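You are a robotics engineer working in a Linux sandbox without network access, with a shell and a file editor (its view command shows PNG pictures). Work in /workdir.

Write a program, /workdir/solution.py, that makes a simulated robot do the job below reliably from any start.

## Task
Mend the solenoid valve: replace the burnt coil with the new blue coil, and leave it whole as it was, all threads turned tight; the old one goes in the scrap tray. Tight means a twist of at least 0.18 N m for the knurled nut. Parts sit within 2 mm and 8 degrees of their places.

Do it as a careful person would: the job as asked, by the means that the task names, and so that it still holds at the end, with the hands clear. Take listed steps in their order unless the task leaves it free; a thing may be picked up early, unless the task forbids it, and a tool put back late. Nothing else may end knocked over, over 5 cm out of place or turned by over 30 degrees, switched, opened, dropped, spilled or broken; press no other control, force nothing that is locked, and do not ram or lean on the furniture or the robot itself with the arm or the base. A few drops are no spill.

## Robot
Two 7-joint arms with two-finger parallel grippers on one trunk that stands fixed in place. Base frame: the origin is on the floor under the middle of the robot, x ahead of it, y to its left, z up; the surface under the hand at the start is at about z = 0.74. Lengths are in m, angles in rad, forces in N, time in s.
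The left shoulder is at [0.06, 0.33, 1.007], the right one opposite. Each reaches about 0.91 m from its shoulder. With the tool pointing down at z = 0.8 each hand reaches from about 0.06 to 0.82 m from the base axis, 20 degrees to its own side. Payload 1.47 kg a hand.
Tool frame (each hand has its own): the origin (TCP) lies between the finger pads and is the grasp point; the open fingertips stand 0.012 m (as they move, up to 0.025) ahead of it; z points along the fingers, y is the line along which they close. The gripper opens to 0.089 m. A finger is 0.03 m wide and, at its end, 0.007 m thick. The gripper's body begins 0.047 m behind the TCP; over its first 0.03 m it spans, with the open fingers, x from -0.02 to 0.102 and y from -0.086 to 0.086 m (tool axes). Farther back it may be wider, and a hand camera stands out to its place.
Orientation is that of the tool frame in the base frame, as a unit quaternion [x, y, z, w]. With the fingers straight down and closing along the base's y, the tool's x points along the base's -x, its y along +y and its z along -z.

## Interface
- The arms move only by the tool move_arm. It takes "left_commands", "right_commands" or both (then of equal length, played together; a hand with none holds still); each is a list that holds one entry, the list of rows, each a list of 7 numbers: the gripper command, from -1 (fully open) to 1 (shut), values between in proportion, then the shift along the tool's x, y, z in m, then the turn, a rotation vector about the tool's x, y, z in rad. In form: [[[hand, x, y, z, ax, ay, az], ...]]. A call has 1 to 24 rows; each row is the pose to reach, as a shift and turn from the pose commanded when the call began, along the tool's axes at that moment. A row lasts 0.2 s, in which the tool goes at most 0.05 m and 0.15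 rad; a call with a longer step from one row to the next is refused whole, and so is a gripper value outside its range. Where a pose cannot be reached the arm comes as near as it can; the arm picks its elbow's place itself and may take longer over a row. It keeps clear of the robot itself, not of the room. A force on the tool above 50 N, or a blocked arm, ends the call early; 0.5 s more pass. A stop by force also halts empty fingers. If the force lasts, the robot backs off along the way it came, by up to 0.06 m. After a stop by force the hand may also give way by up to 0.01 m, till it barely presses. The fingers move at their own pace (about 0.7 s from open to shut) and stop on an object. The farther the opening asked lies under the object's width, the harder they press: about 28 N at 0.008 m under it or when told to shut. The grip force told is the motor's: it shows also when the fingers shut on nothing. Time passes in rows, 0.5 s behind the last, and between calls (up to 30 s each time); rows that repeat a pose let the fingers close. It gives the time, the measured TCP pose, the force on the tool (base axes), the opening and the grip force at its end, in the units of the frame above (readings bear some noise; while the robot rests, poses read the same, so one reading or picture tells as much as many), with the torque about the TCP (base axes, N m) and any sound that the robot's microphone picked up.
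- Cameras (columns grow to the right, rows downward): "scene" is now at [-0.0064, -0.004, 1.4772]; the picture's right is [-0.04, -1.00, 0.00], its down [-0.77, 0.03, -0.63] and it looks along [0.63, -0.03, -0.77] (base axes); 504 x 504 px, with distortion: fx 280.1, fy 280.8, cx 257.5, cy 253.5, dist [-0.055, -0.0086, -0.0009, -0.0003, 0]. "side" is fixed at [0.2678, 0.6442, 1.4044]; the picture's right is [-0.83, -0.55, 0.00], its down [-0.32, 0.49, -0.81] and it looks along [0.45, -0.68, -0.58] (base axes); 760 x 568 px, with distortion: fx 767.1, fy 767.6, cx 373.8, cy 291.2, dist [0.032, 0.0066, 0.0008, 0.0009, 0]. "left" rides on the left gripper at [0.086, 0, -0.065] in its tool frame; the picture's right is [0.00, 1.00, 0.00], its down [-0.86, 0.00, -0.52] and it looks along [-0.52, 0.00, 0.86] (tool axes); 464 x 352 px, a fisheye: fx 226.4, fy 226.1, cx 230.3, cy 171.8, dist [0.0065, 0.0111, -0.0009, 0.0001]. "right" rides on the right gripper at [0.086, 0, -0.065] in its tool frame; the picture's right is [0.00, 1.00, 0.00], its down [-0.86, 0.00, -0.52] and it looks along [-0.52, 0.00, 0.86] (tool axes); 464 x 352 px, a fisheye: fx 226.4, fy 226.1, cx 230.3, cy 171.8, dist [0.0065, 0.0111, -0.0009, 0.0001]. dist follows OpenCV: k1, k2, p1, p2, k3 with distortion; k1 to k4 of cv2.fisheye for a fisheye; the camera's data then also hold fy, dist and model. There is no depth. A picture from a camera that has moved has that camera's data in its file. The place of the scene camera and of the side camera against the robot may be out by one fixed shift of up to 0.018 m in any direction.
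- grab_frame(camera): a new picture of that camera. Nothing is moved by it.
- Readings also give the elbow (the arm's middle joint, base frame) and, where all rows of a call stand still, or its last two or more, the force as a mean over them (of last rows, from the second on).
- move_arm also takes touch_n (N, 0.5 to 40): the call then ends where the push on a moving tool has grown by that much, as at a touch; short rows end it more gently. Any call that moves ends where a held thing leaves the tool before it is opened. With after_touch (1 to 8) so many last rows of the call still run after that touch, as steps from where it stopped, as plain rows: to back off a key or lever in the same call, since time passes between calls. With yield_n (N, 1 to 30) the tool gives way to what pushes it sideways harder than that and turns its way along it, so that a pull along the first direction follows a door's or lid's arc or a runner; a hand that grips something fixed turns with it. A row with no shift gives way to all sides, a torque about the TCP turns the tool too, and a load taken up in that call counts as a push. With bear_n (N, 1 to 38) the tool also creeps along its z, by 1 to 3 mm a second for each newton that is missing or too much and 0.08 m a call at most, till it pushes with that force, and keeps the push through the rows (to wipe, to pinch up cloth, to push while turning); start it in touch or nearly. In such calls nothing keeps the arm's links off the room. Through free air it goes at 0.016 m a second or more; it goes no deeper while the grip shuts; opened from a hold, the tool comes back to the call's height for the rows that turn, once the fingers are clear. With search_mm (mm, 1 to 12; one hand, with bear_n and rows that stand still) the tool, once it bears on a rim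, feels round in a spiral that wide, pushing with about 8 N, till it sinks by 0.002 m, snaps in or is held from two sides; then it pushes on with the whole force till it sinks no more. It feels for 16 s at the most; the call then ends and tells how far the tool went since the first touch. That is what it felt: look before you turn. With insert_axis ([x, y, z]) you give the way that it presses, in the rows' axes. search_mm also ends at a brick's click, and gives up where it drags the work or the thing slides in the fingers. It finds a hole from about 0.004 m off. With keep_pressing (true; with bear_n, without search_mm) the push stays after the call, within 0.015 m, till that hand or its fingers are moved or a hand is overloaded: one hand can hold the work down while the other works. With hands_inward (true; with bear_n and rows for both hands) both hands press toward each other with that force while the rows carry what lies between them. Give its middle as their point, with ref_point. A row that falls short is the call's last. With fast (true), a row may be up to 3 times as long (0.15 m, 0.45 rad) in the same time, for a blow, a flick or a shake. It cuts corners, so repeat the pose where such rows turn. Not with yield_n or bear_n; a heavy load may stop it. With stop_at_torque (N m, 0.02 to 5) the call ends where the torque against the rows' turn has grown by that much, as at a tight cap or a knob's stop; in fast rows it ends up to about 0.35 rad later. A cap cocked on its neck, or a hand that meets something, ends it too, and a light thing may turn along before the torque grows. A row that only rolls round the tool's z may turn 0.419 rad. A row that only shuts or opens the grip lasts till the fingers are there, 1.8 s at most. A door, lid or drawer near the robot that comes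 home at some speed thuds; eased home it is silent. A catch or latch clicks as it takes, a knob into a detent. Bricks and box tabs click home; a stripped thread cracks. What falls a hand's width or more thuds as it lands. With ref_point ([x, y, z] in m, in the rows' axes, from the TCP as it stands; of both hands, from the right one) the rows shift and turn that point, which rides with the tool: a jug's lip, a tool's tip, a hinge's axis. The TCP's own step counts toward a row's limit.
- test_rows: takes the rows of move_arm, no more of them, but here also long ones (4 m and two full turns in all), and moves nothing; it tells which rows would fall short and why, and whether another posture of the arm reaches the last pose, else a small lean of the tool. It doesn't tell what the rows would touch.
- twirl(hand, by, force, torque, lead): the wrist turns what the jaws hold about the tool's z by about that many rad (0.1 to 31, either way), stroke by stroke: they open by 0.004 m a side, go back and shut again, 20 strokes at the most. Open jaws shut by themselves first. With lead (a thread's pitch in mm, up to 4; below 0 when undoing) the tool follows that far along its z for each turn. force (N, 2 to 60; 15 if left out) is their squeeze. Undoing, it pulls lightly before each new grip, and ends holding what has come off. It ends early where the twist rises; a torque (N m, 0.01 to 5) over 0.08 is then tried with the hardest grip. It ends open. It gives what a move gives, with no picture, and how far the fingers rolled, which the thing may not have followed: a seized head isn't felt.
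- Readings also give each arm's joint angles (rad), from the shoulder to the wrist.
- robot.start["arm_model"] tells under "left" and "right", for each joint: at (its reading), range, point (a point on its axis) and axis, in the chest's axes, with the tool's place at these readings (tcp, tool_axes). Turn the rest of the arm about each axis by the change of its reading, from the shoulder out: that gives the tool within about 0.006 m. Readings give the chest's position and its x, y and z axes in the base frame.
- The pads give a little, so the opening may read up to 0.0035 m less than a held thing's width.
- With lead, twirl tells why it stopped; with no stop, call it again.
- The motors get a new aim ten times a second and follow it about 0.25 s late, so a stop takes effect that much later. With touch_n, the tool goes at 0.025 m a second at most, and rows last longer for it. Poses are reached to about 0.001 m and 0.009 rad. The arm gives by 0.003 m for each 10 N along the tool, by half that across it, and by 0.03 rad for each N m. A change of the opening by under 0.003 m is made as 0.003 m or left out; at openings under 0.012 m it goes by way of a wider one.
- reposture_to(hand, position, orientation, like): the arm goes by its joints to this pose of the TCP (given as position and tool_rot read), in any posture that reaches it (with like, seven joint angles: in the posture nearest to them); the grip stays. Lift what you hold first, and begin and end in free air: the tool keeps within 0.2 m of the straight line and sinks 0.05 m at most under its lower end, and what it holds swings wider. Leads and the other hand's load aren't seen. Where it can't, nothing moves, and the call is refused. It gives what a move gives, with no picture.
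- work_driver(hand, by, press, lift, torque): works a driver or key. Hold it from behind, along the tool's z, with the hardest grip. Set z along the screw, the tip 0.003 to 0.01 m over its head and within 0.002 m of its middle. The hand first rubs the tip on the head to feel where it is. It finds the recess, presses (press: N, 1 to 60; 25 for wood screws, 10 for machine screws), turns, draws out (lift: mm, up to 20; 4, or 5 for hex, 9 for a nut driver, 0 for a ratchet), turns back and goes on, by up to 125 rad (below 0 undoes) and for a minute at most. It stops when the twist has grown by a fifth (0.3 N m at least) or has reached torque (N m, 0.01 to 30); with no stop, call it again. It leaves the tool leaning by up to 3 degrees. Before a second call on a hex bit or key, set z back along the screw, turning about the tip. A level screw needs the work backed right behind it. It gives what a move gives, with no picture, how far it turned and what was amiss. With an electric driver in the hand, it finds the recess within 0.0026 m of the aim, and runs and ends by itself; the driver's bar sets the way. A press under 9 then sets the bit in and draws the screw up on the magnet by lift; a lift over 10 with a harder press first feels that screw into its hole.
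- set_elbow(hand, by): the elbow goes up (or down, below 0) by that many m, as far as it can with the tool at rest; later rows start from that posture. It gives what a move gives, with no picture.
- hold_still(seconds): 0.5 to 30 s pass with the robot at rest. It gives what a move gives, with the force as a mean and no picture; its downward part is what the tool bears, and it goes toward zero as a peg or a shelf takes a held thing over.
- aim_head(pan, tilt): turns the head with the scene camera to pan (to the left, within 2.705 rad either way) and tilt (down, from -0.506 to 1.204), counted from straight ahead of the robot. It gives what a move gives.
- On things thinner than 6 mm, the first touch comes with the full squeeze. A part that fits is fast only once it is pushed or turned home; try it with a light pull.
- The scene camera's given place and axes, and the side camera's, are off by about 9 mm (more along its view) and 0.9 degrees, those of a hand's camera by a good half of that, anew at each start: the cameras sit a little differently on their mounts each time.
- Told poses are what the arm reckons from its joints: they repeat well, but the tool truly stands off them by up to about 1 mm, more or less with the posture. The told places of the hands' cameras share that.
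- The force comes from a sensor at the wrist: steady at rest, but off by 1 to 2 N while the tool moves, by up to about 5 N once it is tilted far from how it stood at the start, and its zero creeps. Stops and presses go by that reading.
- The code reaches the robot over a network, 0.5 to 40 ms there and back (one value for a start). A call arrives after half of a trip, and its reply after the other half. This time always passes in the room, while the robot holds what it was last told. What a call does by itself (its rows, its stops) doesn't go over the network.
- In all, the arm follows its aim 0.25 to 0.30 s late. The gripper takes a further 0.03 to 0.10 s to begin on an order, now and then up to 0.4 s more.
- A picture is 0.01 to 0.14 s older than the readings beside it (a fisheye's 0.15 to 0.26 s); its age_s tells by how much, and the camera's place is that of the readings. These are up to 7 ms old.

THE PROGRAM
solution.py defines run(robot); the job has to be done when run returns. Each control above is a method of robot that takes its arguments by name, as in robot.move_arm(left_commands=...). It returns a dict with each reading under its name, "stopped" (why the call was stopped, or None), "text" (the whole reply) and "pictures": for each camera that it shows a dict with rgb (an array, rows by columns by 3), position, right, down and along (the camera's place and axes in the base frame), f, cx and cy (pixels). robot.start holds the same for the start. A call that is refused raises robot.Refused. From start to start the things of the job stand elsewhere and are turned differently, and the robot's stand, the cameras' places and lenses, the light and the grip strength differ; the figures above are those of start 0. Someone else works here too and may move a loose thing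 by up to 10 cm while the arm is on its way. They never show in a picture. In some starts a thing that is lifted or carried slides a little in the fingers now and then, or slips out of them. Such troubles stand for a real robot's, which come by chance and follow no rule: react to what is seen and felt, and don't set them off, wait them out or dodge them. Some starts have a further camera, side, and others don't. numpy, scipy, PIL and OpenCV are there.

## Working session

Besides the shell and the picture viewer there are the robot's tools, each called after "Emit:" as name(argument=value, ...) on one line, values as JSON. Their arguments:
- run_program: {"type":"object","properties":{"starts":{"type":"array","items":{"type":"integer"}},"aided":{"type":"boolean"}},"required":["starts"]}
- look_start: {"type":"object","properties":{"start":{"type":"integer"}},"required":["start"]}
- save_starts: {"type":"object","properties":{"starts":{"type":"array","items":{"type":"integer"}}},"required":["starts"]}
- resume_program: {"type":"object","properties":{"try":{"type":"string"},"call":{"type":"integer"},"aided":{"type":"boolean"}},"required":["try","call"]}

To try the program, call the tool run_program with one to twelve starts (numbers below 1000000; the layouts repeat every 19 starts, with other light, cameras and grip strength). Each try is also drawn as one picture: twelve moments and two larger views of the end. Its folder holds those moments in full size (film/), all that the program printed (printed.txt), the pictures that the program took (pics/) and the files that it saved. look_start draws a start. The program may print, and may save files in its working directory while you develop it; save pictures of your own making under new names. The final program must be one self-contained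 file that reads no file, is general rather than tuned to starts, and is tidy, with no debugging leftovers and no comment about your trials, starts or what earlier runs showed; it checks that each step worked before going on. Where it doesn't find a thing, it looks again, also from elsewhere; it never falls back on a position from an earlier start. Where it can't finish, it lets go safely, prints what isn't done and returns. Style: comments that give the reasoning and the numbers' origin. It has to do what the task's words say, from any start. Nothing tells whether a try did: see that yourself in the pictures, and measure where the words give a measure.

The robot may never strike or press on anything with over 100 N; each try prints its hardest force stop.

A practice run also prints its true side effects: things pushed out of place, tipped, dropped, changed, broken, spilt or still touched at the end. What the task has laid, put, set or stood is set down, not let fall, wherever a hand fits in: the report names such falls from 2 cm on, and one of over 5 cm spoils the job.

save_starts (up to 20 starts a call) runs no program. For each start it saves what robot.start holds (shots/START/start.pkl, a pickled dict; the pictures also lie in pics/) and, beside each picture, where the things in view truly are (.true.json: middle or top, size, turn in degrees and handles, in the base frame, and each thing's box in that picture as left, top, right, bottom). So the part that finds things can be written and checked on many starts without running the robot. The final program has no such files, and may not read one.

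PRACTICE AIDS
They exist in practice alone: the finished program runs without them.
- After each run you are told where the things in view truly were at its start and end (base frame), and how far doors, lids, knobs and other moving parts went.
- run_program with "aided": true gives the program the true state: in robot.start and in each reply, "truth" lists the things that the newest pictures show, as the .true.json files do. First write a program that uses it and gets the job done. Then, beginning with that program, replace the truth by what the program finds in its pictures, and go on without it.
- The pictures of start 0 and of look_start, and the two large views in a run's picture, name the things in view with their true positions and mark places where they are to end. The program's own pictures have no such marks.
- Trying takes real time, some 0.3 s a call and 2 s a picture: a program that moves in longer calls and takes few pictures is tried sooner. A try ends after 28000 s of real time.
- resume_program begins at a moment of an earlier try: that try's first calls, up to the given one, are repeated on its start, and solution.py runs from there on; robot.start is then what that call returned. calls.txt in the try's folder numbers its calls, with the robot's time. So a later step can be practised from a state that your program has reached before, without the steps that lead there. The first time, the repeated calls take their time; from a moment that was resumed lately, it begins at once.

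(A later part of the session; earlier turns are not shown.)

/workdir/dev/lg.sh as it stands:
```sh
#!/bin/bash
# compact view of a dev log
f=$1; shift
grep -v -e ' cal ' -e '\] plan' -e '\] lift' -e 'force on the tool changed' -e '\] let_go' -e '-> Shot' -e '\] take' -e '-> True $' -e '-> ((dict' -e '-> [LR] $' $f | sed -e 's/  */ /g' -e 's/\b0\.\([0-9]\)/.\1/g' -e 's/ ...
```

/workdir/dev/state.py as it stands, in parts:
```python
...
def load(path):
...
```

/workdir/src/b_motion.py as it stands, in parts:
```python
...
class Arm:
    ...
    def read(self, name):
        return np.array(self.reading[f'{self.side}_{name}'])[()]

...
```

Emit:
run_program(starts=[2000,2001,2002,2003,2004,2005,2006,2007], aided=true)

```text
start 2000: the program ran to its end; ended at 1417 s after 994 calls; force stops 0; side effects: none; picture: runs/037_start2000/film.png
truly, at the start (base frame, m): grey coil middle [0.62, 0.201, 0.801], turned -90.0 degrees; blue coil middle [0.595, -0.008, 0.761], turned -45.0 degrees; clamp bridge middle [0.627, 0.165, 0.838], turned -90.0 degrees; knurled nut middle [0.627, 0.201, 0.84], turned -90.0 degrees; knurled nut middle [0.627, 0.129, 0.84], turned -90.0 degrees; burnt coil middle [0.62, 0.129, 0.801], turned -90.0 degrees; scrap tray inside top [0.429, -0.004, 0.744], turned 30.0 degrees; scrap tray middle [0.429, -0.004, 0.755], turned 30.0 degrees; ribbed parts board middle [0.627, 0.395, 0.75], turned -90.0 degrees
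truly, at the end (base frame, m): grey coil middle [0.62, 0.201, 0.801], turned -90.0 degrees; blue coil middle [0.62, 0.129, 0.801], turned -88.0 degrees; clamp bridge middle [0.627, 0.165, 0.838], turned -90.0 degrees; knurled nut middle [0.627, 0.201, 0.84], turned -64.0 degrees; knurled nut middle [0.627, 0.129, 0.84], turned 173.0 degrees; burnt coil middle [0.423, -0.005, 0.765], turned -120.0 degrees; scrap tray inside top [0.429, -0.004, 0.744], turned 30.0 degrees; ribbed parts board middle [0.627, 0.395, 0.75], turned -90.0 degrees
Trying again: the nut was dropped for practice.
Trying again: the nut was dropped for practice.
Trying again: the seal ring was dropped for practice.
Trying again: the new coil was dropped for practice.
The valve is mended.

start 2001: the program ran to its end; ended at 1618 s after 1112 calls; force stops 0; side effects: none; picture: runs/037_start2001/film.png
truly, at the start (base frame, m): grey coil middle [0.67, 0.251, 0.801], turned -90.0 degrees; blue coil middle [0.765, 0.158, 0.761], turned 64.0 degrees; clamp bridge middle [0.677, 0.215, 0.838], turned -90.0 degrees; knurled nut middle [0.677, 0.251, 0.84], turned -90.0 degrees; knurled nut middle [0.677, 0.179, 0.84], turned -90.0 degrees; burnt coil middle [0.67, 0.179, 0.801], turned -90.0 degrees; scrap tray inside top [0.619, -0.003, 0.744], turned -88.0 degrees; scrap tray middle [0.619, -0.003, 0.755], turned -88.0 degrees; ribbed parts board middle [0.677, 0.445, 0.75], turned -90.0 degrees
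truly, at the end (base frame, m): grey coil middle [0.67, 0.251, 0.801], turned -90.0 degrees; blue coil middle [0.67, 0.179, 0.801], turned -89.0 degrees; clamp bridge middle [0.678, 0.215, 0.838], turned -91.0 degrees; knurled nut middle [0.677, 0.251, 0.84], turned 45.0 degrees; knurled nut middle [0.677, 0.179, 0.84], turned -101.0 degrees; burnt coil middle [0.608, -0.005, 0.765], turned -105.0 degrees; scrap tray inside top [0.619, -0.003, 0.744], turned -88.0 degrees; ribbed parts board middle [0.677, 0.445, 0.75], turned -90.0 degrees
Trying again: the nut was dropped for practice.
Trying again: the nut was dropped for practice.
Trying again: the bridge was dropped for practice.
Trying again: the new coil was dropped for practice.
The valve is mended.

start 2002: the program ran to its end; ended at 1322 s after 882 calls; force stops 0; side effects: none; picture: runs/037_start2002/film.png
truly, at the start (base frame, m): grey coil middle [0.57, 0.201, 0.801], turned -90.0 degrees; blue coil middle [0.492, 0.072, 0.761], turned 110.0 degrees; clamp bridge middle [0.577, 0.165, 0.838], turned -90.0 degrees; knurled nut middle [0.577, 0.201, 0.84], turned -90.0 degrees; knurled nut middle [0.577, 0.129, 0.84], turned -90.0 degrees; burnt coil middle [0.57, 0.129, 0.801], turned -90.0 degrees; scrap tray inside top [0.527, -0.166, 0.744], turned -86.0 degrees; scrap tray middle [0.527, -0.166, 0.755], turned -86.0 degrees; ribbed parts board middle [0.577, 0.395, 0.75], turned -90.0 degrees; valve leaflet middle [0.791, 0.276, 0.873], turned -90.0 degrees
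truly, at the end (base frame, m): grey coil middle [0.57, 0.201, 0.801], turned -90.0 degrees; blue coil middle [0.492, 0.072, 0.761], turned 110.0 degrees; seal ring middle [0.577, 0.202, 0.824], turned -90.0 degrees; seal ring middle [0.44, 0.29, 0.742], turned -78.0 degrees; clamp bridge middle [0.37, 0.11, 0.751], turned -108.0 degrees; knurled nut middle [0.45, 0.002, 0.748], turned 115.0 degrees; knurled nut middle [0.419, 0.219, 0.748], turned -80.0 degrees; burnt coil middle [0.459, -0.133, 0.757], turned -142.0 degrees; scrap tray inside top [0.533, -0.217, 0.744], turned -100.0 degrees; ribbed parts board middle [0.577, 0.395, 0.75], turned -90.0 degrees; scrap tray middle [0.533, -0.217, 0.755], turned -100.0 degrees; valve leaflet middle [0.791, 0.276, 0.873], turned -90.0 degrees
Trying again: the nut was dropped for practice.
Trying again: the burnt coil was dropped for practice.
Trying again: the burnt coil could not be reached by the fingers.
Trying again: the burnt coil could not be reached by the fingers.
Trying again: the burnt coil could not be reached by the fingers.
Trying again: the burnt coil was dropped for practice.
Trying again: the burnt coil lies where no hand can take it.
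Trying again: the burnt coil lies where no hand can take it.
Trying again: the burnt coil lies where no hand can take it.
Trying again: the burnt coil lies where no hand can take it.
Trying again: the burnt coil lies where no hand can take it.
Trying again: the burnt coil lies where no hand can take it.
Trying again: the burnt coil lies where no hand can take it.
Stopped, because the burnt coil lies where no hand can take it. Not done: put the burnt coil in the scrap tray; fit the new coil; fit the seal ring; fit the bridge; screw on the first nut; screw on the second nut; tighten the first nut; tighten the second nut.

start 2003: the program ran to its end; ended at 1376 s after 958 calls; force stops 0; side effects: none; picture: runs/037_start2003/film.png
truly, at the start (base frame, m): grey coil middle [0.62, 0.101, 0.801], turned -90.0 degrees; blue coil middle [0.47, -0.091, 0.761], turned -86.0 degrees; clamp bridge middle [0.627, 0.065, 0.838], turned -90.0 degrees; knurled nut middle [0.627, 0.101, 0.84], turned -90.0 degrees; knurled nut middle [0.627, 0.029, 0.84], turned -90.0 degrees; burnt coil middle [0.62, 0.029, 0.801], turned -90.0 degrees; scrap tray inside top [0.638, -0.23, 0.744], turned -67.0 degrees; ribbed parts board middle [0.627, 0.295, 0.75], turned -90.0 degrees
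truly, at the end (base frame, m): grey coil middle [0.62, 0.101, 0.801], turned -90.0 degrees; blue coil middle [0.621, 0.029, 0.801], turned -91.0 degrees; clamp bridge middle [0.627, 0.065, 0.838], turned -89.0 degrees; knurled nut middle [0.627, 0.101, 0.84], turned -40.0 degrees; knurled nut middle [0.627, 0.029, 0.84], turned -16.0 degrees; burnt coil middle [0.642, -0.237, 0.765], turned -105.0 degrees; scrap tray inside top [0.638, -0.23, 0.744], turned -67.0 degrees; ribbed parts board middle [0.627, 0.295, 0.75], turned -90.0 degrees; scrap tray middle [0.638, -0.23, 0.755], turned -67.0 degrees
Trying again: the nut was dropped for practice.
Trying again: the seal ring was dropped for practice.
Trying again: the seal ring was dropped for practice.
Trying again: the bridge was dropped for practice.
The valve is mended.

start 2004: the program ran to its end; ended at 1332 s after 1007 calls; force stops 0; side effects: valve nut1 on the floor; picture: runs/037_start2004/film.png
truly, at the start (base frame, m): grey coil middle [0.62, 0.201, 0.801], turned -90.0 degrees; blue coil middle [0.504, 0.099, 0.761], turned -88.0 degrees; clamp bridge middle [0.627, 0.165, 0.838], turned -90.0 degrees; knurled nut middle [0.627, 0.201, 0.84], turned -90.0 degrees; knurled nut middle [0.627, 0.129, 0.84], turned -90.0 degrees; burnt coil middle [0.62, 0.129, 0.801], turned -90.0 degrees; scrap tray inside top [0.627, -0.179, 0.744], turned -83.0 degrees; ribbed parts board middle [0.627, 0.395, 0.75], turned -90.0 degrees; scrap tray middle [0.627, -0.179, 0.755], turned -83.0 degrees
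truly, at the end (base frame, m): grey coil middle [0.62, 0.201, 0.801], turned -90.0 degrees; blue coil middle [0.62, 0.13, 0.801], turned -89.0 degrees; clamp bridge middle [0.627, 0.166, 0.838], turned -90.0 degrees; knurled nut middle [0.479, 0.279, 0.748], turned -76.0 degrees; knurled nut middle [0.662, 1.151, 0.014], turned 173.0 degrees; burnt coil middle [0.628, -0.133, 0.761], turned 136.0 degrees; scrap tray inside top [0.627, -0.178, 0.744], turned -83.0 degrees; ribbed parts board middle [0.627, 0.395, 0.75], turned -90.0 degrees; scrap tray middle [0.627, -0.178, 0.755], turned -83.0 degrees
Trying again: the seal ring was dropped for practice.
Trying again: the burnt coil was dropped for practice.
Trying again: the burnt coil was dropped for practice.
Trying again: the seal ring was dropped for practice.
Trying again: the seal ring was dropped for practice.
Trying again: the seal ring was dropped for practice.
Trying again: the nut slipped out of the fingers.
Trying again: the nut was dropped for practice.
Trying again: the nut was dropped for practice.
Stopped, because the nut was not found. Not done: screw on the first nut; screw on the second nut; tighten the first nut; tighten the second nut.

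start 2005: the program ran to its end; ended at 1253 s after 889 calls; force stops 0; side effects: none; picture: runs/037_start2005/film.png
truly, at the start (base frame, m): grey coil middle [0.57, 0.151, 0.801], turned -90.0 degrees; blue coil middle [0.643, 0.084, 0.761], turned -20.0 degrees; clamp bridge middle [0.577, 0.115, 0.838], turned -90.0 degrees; knurled nut middle [0.577, 0.151, 0.84], turned -90.0 degrees; knurled nut middle [0.577, 0.079, 0.84], turned -90.0 degrees; burnt coil middle [0.57, 0.079, 0.801], turned -90.0 degrees; scrap tray inside top [0.606, -0.179, 0.744], turned 144.0 degrees; scrap tray middle [0.606, -0.179, 0.755], turned 144.0 degrees
truly, at the end (base frame, m): grey coil middle [0.57, 0.151, 0.801], turned -90.0 degrees; blue coil middle [0.57, 0.079, 0.801], turned -90.0 degrees; seal ring middle [0.577, 0.151, 0.824], turned -90.0 degrees; seal ring middle [0.506, 0.163, 0.742], turned -82.0 degrees; clamp bridge middle [0.359, 0.081, 0.751], turned -108.0 degrees; knurled nut middle [0.508, 0.127, 0.748], turned -88.0 degrees; knurled nut middle [0.421, 0.18, 0.748], turned -64.0 degrees; burnt coil middle [0.6, -0.184, 0.765], turned -119.0 degrees; scrap tray inside top [0.606, -0.179, 0.744], turned 144.0 degrees; ribbed parts board middle [0.577, 0.345, 0.75], turned -90.0 degrees; scrap tray middle [0.606, -0.179, 0.755], turned 144.0 degrees
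Trying again: the nut was dropped for practice.
Trying again: the seal ring was dropped for practice.
Trying again: the new coil was dropped for practice.
Trying again: the seal ring lies where no hand can take it.
Trying again: the seal ring lies where no hand can take it.
Trying again: the seal ring lies where no hand can take it.
Trying again: the seal ring lies where no hand can take it.
Trying again: the seal ring lies where no hand can take it.
Trying again: the seal ring lies where no hand can take it.
Trying again: the seal ring lies where no hand can take it.
Trying again: the seal ring lies where no hand can take it.
Trying again: the seal ring lies where no hand can take it.
Trying again: the seal ring lies where no hand can take it.
Trying again: the seal ring lies where no hand can take it.
Trying again: the seal ring lies where no hand can take it.
Stopped, because the seal ring lies where no hand can take it. Not done: fit the seal ring; fit the bridge; screw on the first nut; screw on the second nut; tighten the first nut; tighten the second nut.

start 2006: the program ran to its end; ended at 1394 s after 966 calls; force stops 0; side effects: none; picture: runs/037_start2006/film.png
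truly, at the start (base frame, m): grey coil middle [0.67, 0.151, 0.801], turned -90.0 degrees; blue coil middle [0.523, 0.003, 0.761], turned 133.0 degrees; clamp bridge middle [0.677, 0.115, 0.838], turned -90.0 degrees; knurled nut middle [0.677, 0.151, 0.84], turned -90.0 degrees; knurled nut middle [0.677, 0.079, 0.84], turned -90.0 degrees; burnt coil middle [0.67, 0.079, 0.801], turned -90.0 degrees; scrap tray inside top [0.572, -0.163, 0.744], turned -55.0 degrees; scrap tray middle [0.572, -0.163, 0.755], turned -55.0 degrees; ribbed parts board middle [0.677, 0.345, 0.75], turned -90.0 degrees
truly, at the end (base frame, m): grey coil middle [0.67, 0.151, 0.801], turned -90.0 degrees; blue coil middle [0.67, 0.079, 0.801], turned -88.0 degrees; clamp bridge middle [0.678, 0.116, 0.838], turned -90.0 degrees; knurled nut middle [0.677, 0.151, 0.84], turned -47.0 degrees; knurled nut middle [0.677, 0.079, 0.84], turned -32.0 degrees; burnt coil middle [0.568, -0.176, 0.765], turned -106.0 degrees; scrap tray inside top [0.572, -0.165, 0.744], turned -55.0 degrees; scrap tray middle [0.572, -0.165, 0.755], turned -55.0 degrees; ribbed parts board middle [0.677, 0.345, 0.75], turned -90.0 degrees
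Trying again: the seal ring was dropped for practice.
Trying again: the new coil was dropped for practice.
The valve is mended.

start 2007: the program ran to its end; ended at 1221 s after 858 calls; force stops 0; side effects: none; picture: runs/037_start2007/film.png
truly, at the start (base frame, m): grey coil middle [0.57, 0.201, 0.801], turned -90.0 degrees; blue coil middle [0.668, 0.144, 0.761], turned -76.0 degrees; clamp bridge middle [0.577, 0.165, 0.838], turned -90.0 degrees; knurled nut middle [0.577, 0.201, 0.84], turned -90.0 degrees; knurled nut middle [0.577, 0.129, 0.84], turned -90.0 degrees; burnt coil middle [0.57, 0.129, 0.801], turned -90.0 degrees; scrap tray inside top [0.46, -0.022, 0.744], turned -56.0 degrees; scrap tray middle [0.46, -0.022, 0.755], turned -56.0 degrees; ribbed parts board middle [0.577, 0.395, 0.75], turned -90.0 degrees
truly, at the end (base frame, m): grey coil middle [0.571, 0.201, 0.801], turned -90.0 degrees; blue coil middle [0.668, 0.144, 0.761], turned -76.0 degrees; seal ring middle [0.578, 0.201, 0.824], turned -91.0 degrees; seal ring middle [0.577, 0.129, 0.824], turned -90.0 degrees; clamp bridge middle [0.348, -0.08, 0.751], turned 26.0 degrees; knurled nut middle [0.391, 0.091, 0.748], turned -112.0 degrees; knurled nut middle [0.419, 0.219, 0.748], turned -96.0 degrees; burnt coil middle [0.57, 0.129, 0.801], turned -90.0 degrees; scrap tray inside top [0.46, -0.022, 0.744], turned -56.0 degrees; ribbed parts board middle [0.577, 0.395, 0.75], turned -90.0 degrees
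Trying again: the nut was dropped for practice.
Trying again: the nut was dropped for practice.
Trying again: the nut was dropped for practice.
Trying again: the bridge was dropped for practice.
Trying again: the bridge was dropped for practice.
Trying again: the bridge was dropped for practice.
Stopped, because the bridge was not found. Not done: take off the bridge; take off the seal ring; put the burnt coil in the scrap tray; fit the new coil; fit the seal ring; fit the bridge; screw on the first nut; screw on the second nut; tighten the first nut; tighten the second nut.
```

```bash
cd /workdir; f(){ W=175 dev/lg.sh runs/037_start$1/dev.txt | grep -v -e '^m ' -e back_off -e '\] recover' -e '\] search' -e 'rise .0400 8' -e '\] put_aside' -e '\] shift' -e '^pose' ; }; echo == 2002; W=220 dev/lg.sh runs/037_start2002/dev.txt | grep -v -e '^m ' -e back_off -e '\] recover' -e '\] search' -e 'rise .0400 8' -e '\] put_aside' -e '\] shift' -e blobs| grep -A34 'STEP 7' | sed 's/^pose.*FOUND/FOUND/'; echo == 2005; W=220 dev/lg.sh runs/037_start2005/dev.txt | grep -v -e '^m ' | grep -A9 'STEP 9'; echo == 2007;  W=220 dev/lg.sh runs/037_start2007/dev.txt | grep -v -e '^m ' -e back_off -e '\] recover' -e '\] search' -e 'rise .0400 8' -e '\] put_aside' -e '\] shift' | grep -A50 'STEP 5' | sed 's/^pose.*FOUND/FOUND/' | tail -32
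```

```text
== 2002
STEP 7 at call 475
[475 t695] scrap -> (L 1.3090 .0000 [0. 0. .048] .0390 .0510) 
[475 t695] fetch burnt coil (L R) [ .5287 -.167 .7449] -> (L 1.3090 .0000 [0. 0. .048] .0390 .0510) 
[475 t695] reach_for burnt coil (L 1.3090 .0000 [0. 0. .048] .0390 .0510)
[481 t704] rise -.0265 3 -> False [.5775 .1298 .829 ] F [.2 .3 .5] q2 .332
ATTACH burnt coil [ .2 0. 48.4] yaw -180 w .0372 f 27.8
[487 t711] rise .0680 12 -> False [.5778 .1305 .897 ] F [ .3 .4 -1.3] q2 .358 -> (L 1.3042 .0000 [0. 0. .048] .0390 .0510) 
[488 t714] set_down L [ .5287 -.167 .7449] .7854
DROP burnt coil row 2 of 12 [.5681 .0701 .9044]
!! Mishap the burnt coil was dropped for practice
FOUND burnt coil [ .4895 -.0691 .7583] yaw 0 lean 90 ERR [-6.6 14.4 22.3] dyaw 91 TRUE [.496, -.09, .757] tilt 90
[517 t759] reach_for burnt coil (L .0039 .0000 [.01 .021 .0147] .0420 .0580)
[525 t777] rise -.0361 3 -> True [ .4999 -.0907 .7844] F [.2 .6 1.3] q2 .346
!! Mishap the burnt coil could not be reached by the fingers
FOUND burnt coil [ .4898 -.0693 .7583] yaw 0 lean 90 ERR [-6.3 14.2 22.3] dyaw 91 TRUE [.496, -.09, .757] tilt 90
[554 t819] reach_for burnt coil (R -3.1413 .0000 [-.01 -.021 .0147] .0420 .0580)
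[560 t832] rise -.0361 3 -> True [ .4994 -.0904 .784 ] F [-1.5 -.4 .6] q2 .131
!! Mishap the burnt coil could not be reached by the fingers
FOUND burnt coil [ .49 -.0693 .7578] yaw 0 lean 90 ERR [-6.1 14.2 21.8] dyaw 91 TRUE [.496, -.09, .757] tilt 90
[587 t869] reach_for burnt coil (L .0007 .5236 [.005 .021 .0187] .0420 .0580)
[593 t887] rise -.0417 3 -> True [ .5035 -.0903 .7837] F [-.2 .7 1.2] q2 .454
!! Mishap the burnt coil could not be reached by the fingers
FOUND burnt coil [ .49 -.0695 .758 ] yaw 0 lean 90 ERR [-6.1 14. 22. ] dyaw 91 TRUE [.496, -.09, .757] tilt 90
[622 t929] reach_for burnt coil (R -3.1411 -.5236 [-.005 -.021 .0187] .0420 .0580)
[629 t944] rise -.0417 3 -> False [ .5038 -.0904 .7714] F [-1. .2 -.4] q2 .162
ATTACH burnt coil [ -5.2 -21.2 18.4] yaw 0 w .0418 f 27.8
[635 t952] rise .0150 12 -> False [ .5029 -.09 .7865] F [-1.2 -.2 -1.9] q2 .168
[636 t953] set_down R [ .37 -.04 .7409] 3.1914 .0000
[639 t960] rise .0425 8 -> False [ .3723 -.0409 .8186] F [-.7 .2 -.7] q2 .248
FOUND burnt coil [ .3814 -.0189 .7587] yaw 4 lean 90 ERR [-7.2 14.6 22.7] dyaw 90 TRUE [.389, -.04, .757] tilt 90
[666 t1000] reach_for burnt coil (L 1.6425 -.6981 [-.0237 0. .0429] .0390 .0550)
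[674 t1017] rise -.0382 3 -> False [ .3848 -.064 .7767] F [-.5 .1 .3] q2 .304
ATTACH burnt coil [-23. -.6 42.7] yaw 4 w .0375 f 27.9
[680 t1025] rise .0150 12 -> False [ .3844 -.0641 .7911] F [ .1 .2 -1.3] q2 .305
[681 t1026] set_down L [ .37 -.04 .7409] .6972 .8727
== 2005
STEP 9 at call 553
[553 t799] install seal ring
[553 t799] fetch seal ring (L) [.5765 .0785 .8229] 3.1330
[553 t799] locate seal ring L
[556 t802] shift seal ring
!! Mishap the seal ring lies where no hand can take it
[556 t802] back_off
[557 t804] rise .0400 8 -> False [.5361 .2153 .9407] F [.2 .2 .3] q2 .007
[558 t806] recover seal ring
[558 t806] search seal ring
== 2007
[592 t828] rise .0210 12 -> False [.5768 .1654 .8825] F [-.6 -.3 -.7] q2 -.014 -> (L 3.1356 .0000 [0. 0. .033] .0140 .0260) 
[593 t829] set_down L [.42 .44 .741] 3.7414 .0000
DROP bridge row 3 of 14 [.5344 .2406 .8892]
!! Mishap the bridge was dropped for practice
[608 t852] blobs bridge (Shot Shot Shot Shot) [.5057 .2899 .741 ] -> ([.4528 .1789 .7642] [.4733 .0788 .8176]) 
FOUND bridge [.4482 .1753 .7639] yaw 27 lean 180 ERR [ .2 .3 24.4] dyaw 180 TRUE [.448, .175, .751] tilt 180
[620 t868] reach_for bridge (L .4633 .0000 [-.035 0. .0129] .0340 .0500)
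[627 t885] rise -.0197 3 -> False [.4164 .16 .7765] F [-.1 -.5 0. ] q2 .108
ATTACH bridge [-35.3 .3 12.9] yaw 27 w .034 f 27.6
[633 t892] rise .0150 12 -> False [.4172 .16 .7915] F [-.4 -.4 -.4] q2 .113
[634 t893] set_down L [ .32 -.1 .741] 3.6854 1.5708
DROP bridge row 3 of 17 [ .3043 -.1091 .8724]
TEXT 636 heard: thud
!! Mishap the bridge was dropped for practice
[652 t926] blobs bridge (Shot Shot Shot Shot) [ .2801 -.1241 .741 ] -> ([ .3453 -.0816 .7568] [ .3767 -.0576 .8095] [ .3984 -.0453 .8249]) 
pose red pic 664 [ .3453 -.0816 .7568] -> .42 [ .3841 -.054 .7581] up [ 0. -0. -1.] 1.1s
pose red pic 676 [ .3767 -.0576 .8095] -> .36 [ .4365 -.0322 .7898] up [0. 0. 1.] 1.2s
pose red pic 688 [ .3984 -.0453 .8249] -> .33 [ .4466 -.0307 .797 ] up [0. 0. 1.] 1.2s
[702 t994] blobs bridge (Shot Shot Shot Shot) [.62 .1 .741] -> ([.5125 .0184 .8258] [ .4069 -.0611 .7532]) 
pose red pic 714 [.5125 .0184 .8258] -> .40 [ .4715 -.016 .8036] up [0. 0. 1.] 1.0s
pose red pic 728 [ .4069 -.0611 .7532] -> .31 [ .4394 -.053 .767 ] up [0. 0. 1.] 1.2s
[740 t1049] blobs bridge (Shot Shot Shot Shot) [ .62 -.2 .741] -> ([ .5102 -.0936 .8093] [ .4026 -.079 .7676]) 
pose red pic 752 [ .5102 -.0936 .8093] -> .40 [ .4821 -.0528 .7725] up [0. 0. 1.] 1.1s
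pose red pic 764 [ .4026 -.079 .7676] -> .34 [ .4358 -.0443 .7817] up [ 0. 0. -1.] 1.0s
[776 t1096] blobs bridge (Shot Shot Shot Shot) [ .42 -.15 .741] -> ([ .4102 -.0744 .8209] [ .3542 -.0821 .7575]) 
pose red pic 788 [ .4102 -.0744 .8209] -> .30 [ .4347 -.0486 .765 ] up [0. 0. 1.] 1.0s
pose red pic 800 [ .3542 -.0821 .7575] -> .39 [ .3893 -.0535 .7588] up [ 0. -0. -1.] 1.0s
[814 t1151] blobs bridge (Shot Shot Shot Shot) [.42 .15 .741] -> ([.4241 .0508 .8103] [ .3732 -.0525 .7603]) 
pose red pic 826 [.4241 .0508 .8103] -> .41 [ .4466 -.0022 .7947] up [0. 0. 1.] 1.2s
pose red pic 840 [ .3732 -.0525 .7603] -> .31 [ .419 -.0207 .769 ] up [0. 0. 1.] 1.2s
[854 t1211] blobs bridge (Shot Shot Shot Shot) [.58 .38 .741] -> () 
!! Stuck the bridge was not found
```

```bash
cd /workdir; cat > dev/slides.py <<'EOF'
import sys,re,glob,numpy as np
for f in sys.argv[1:]:
    L=open(f+'/dev.txt').read().split('\n')
    for i,l in enumerate(L):
        m=re.match(r'\s*HELD (.*?) \[(.*?)\] TRUE \[(.*?)\] dyaw (\S+) tilt (\S+)',l)
        if m:
            e=np.array(m[2].split(),float)-np.array(m[3].split(),float)
            if abs(e).max()>2.6 or float(m[5])>2: print(f[5:],i,l.strip())
EOF
python3 dev/slides.py runs/027_start* runs/03[2-7]_start*[0-9] 2>&1 | head -30; W=220 dev/lg.sh runs/037_start2002/dev.txt | grep -v -e '^m ' -e back_off -e '\] recover' -e '\] search' -e 'rise .0400 8' -e '\] put_aside' -e '\] shift' -e blobs| grep -A8 '^\[681' | sed 's/^pose.*FOUND/FOUND/'; python3 - <<'EOF'
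import pickle
for e in pickle.load(open('/workdir/runs/037_start2002/poses.pkl','rb'))[:8]:
    print(e['n'],[(t['centre'],t['yaw']) for t in e['truth'] if t['name']=='scrap tray'][:1])
EOF
grep -B3 -A12 "left the tool" runs/037_start2004/dev.txt | grep -v "^ *m " | cut -c1-170 | tail -8; grep DROP runs/037_start2004/dev.txt
```

```text
027_start10 219 HELD bridge [ 0.1 -0.1 33.1] TRUE [ 0.4  0.5 36.5] dyaw -180 tilt 0
032_start1 497 HELD nut [-0.6  0.  27.9] TRUE [-0.5  0.3 32.1] dyaw 18 tilt 0
Traceback (most recent call last):
  File "/workdir/dev/slides.py", line 3, in <module>
    L=open(f+'/dev.txt').read().split('\n')
      ~~~~^^^^^^^^^^^^^^
FileNotFoundError: [Errno 2] No such file or directory: 'runs/033_start1007/dev.txt'
[681 t1026] set_down L [ .37 -.04 .7409] .6972 .8727
DROP burnt coil row 2 of 24 [ .384 -.0639 .8401]
!! Mishap the burnt coil was dropped for practice
FOUND burnt coil [ .4677 -.1542 .7592] yaw 39 lean 90 ERR [ 4.7 -16.1 23.2] dyaw -89 TRUE [.459, -.133, .757] tilt 90
!! Mishap the burnt coil lies where no hand can take it
FOUND burnt coil [ .4673 -.1542 .7589] yaw 37 lean 90 ERR [ 4.3 -16.1 22.9] dyaw -91 TRUE [.459, -.133, .757] tilt 90
!! Mishap the burnt coil lies where no hand can take it
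FOUND burnt coil [ .4673 -.1549 .7591] yaw 37 lean 90 ERR [ 4.3 -16.8 23.1] dyaw -91 TRUE [.459, -.133, .757] tilt 90
!! Mishap the burnt coil lies where no hand can take it
350 []
395 [([0.527, -0.166, 0.755], -86.0)]
439 [([0.527, -0.166, 0.755], -86.0)]
517 [([0.532, -0.215, 0.755], -101.0)]
554 [([0.532, -0.215, 0.755], -101.0)]
587 [([0.532, -0.215, 0.755], -101.0)]
622 [([0.532, -0.215, 0.755], -101.0)]
666 [([0.532, -0.217, 0.755], -100.0)]
[800 t1051] back_off
 [801 t1052] rise 0.0400 8
  -> False [0.5131 0.185  0.905 ] F [-2.1  1.2  0.4] q2 0.157
[802 t1054] recover nut
 [802 t1054] search nut
  [814 t1070] blobs nut (Shot Shot Shot Shot) [0.5133 0.1846 0.7403]
   -> ([0.4712 0.2069 0.7552]) 
  pose brass pic 826 [0.4712 0.2069 0.7552] -> 0.93 [0.4701 0.2071 0.7607] up [ 0. -0. -1.] 1.3s
   DROP seal ring row 3 of 12 [0.5703 0.1923 0.8802]
  DROP burnt coil row 5 of 11 [ 0.5463 -0.1026  0.8387]
  DROP burnt coil row 2 of 6 [ 0.5864 -0.1374  0.8383]
  DROP seal ring row 5 of 8 [0.596  0.1527 0.8806]
  DROP seal ring row 5 of 11 [0.5384 0.0638 0.8622]
  DROP seal ring row 1 of 7 [0.5525 0.0562 0.8502]
  DROP nut row 5 of 10 [0.5679 0.1586 0.8935]
  DROP nut row 11 of 14 [0.6119 0.1183 0.8901]
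```

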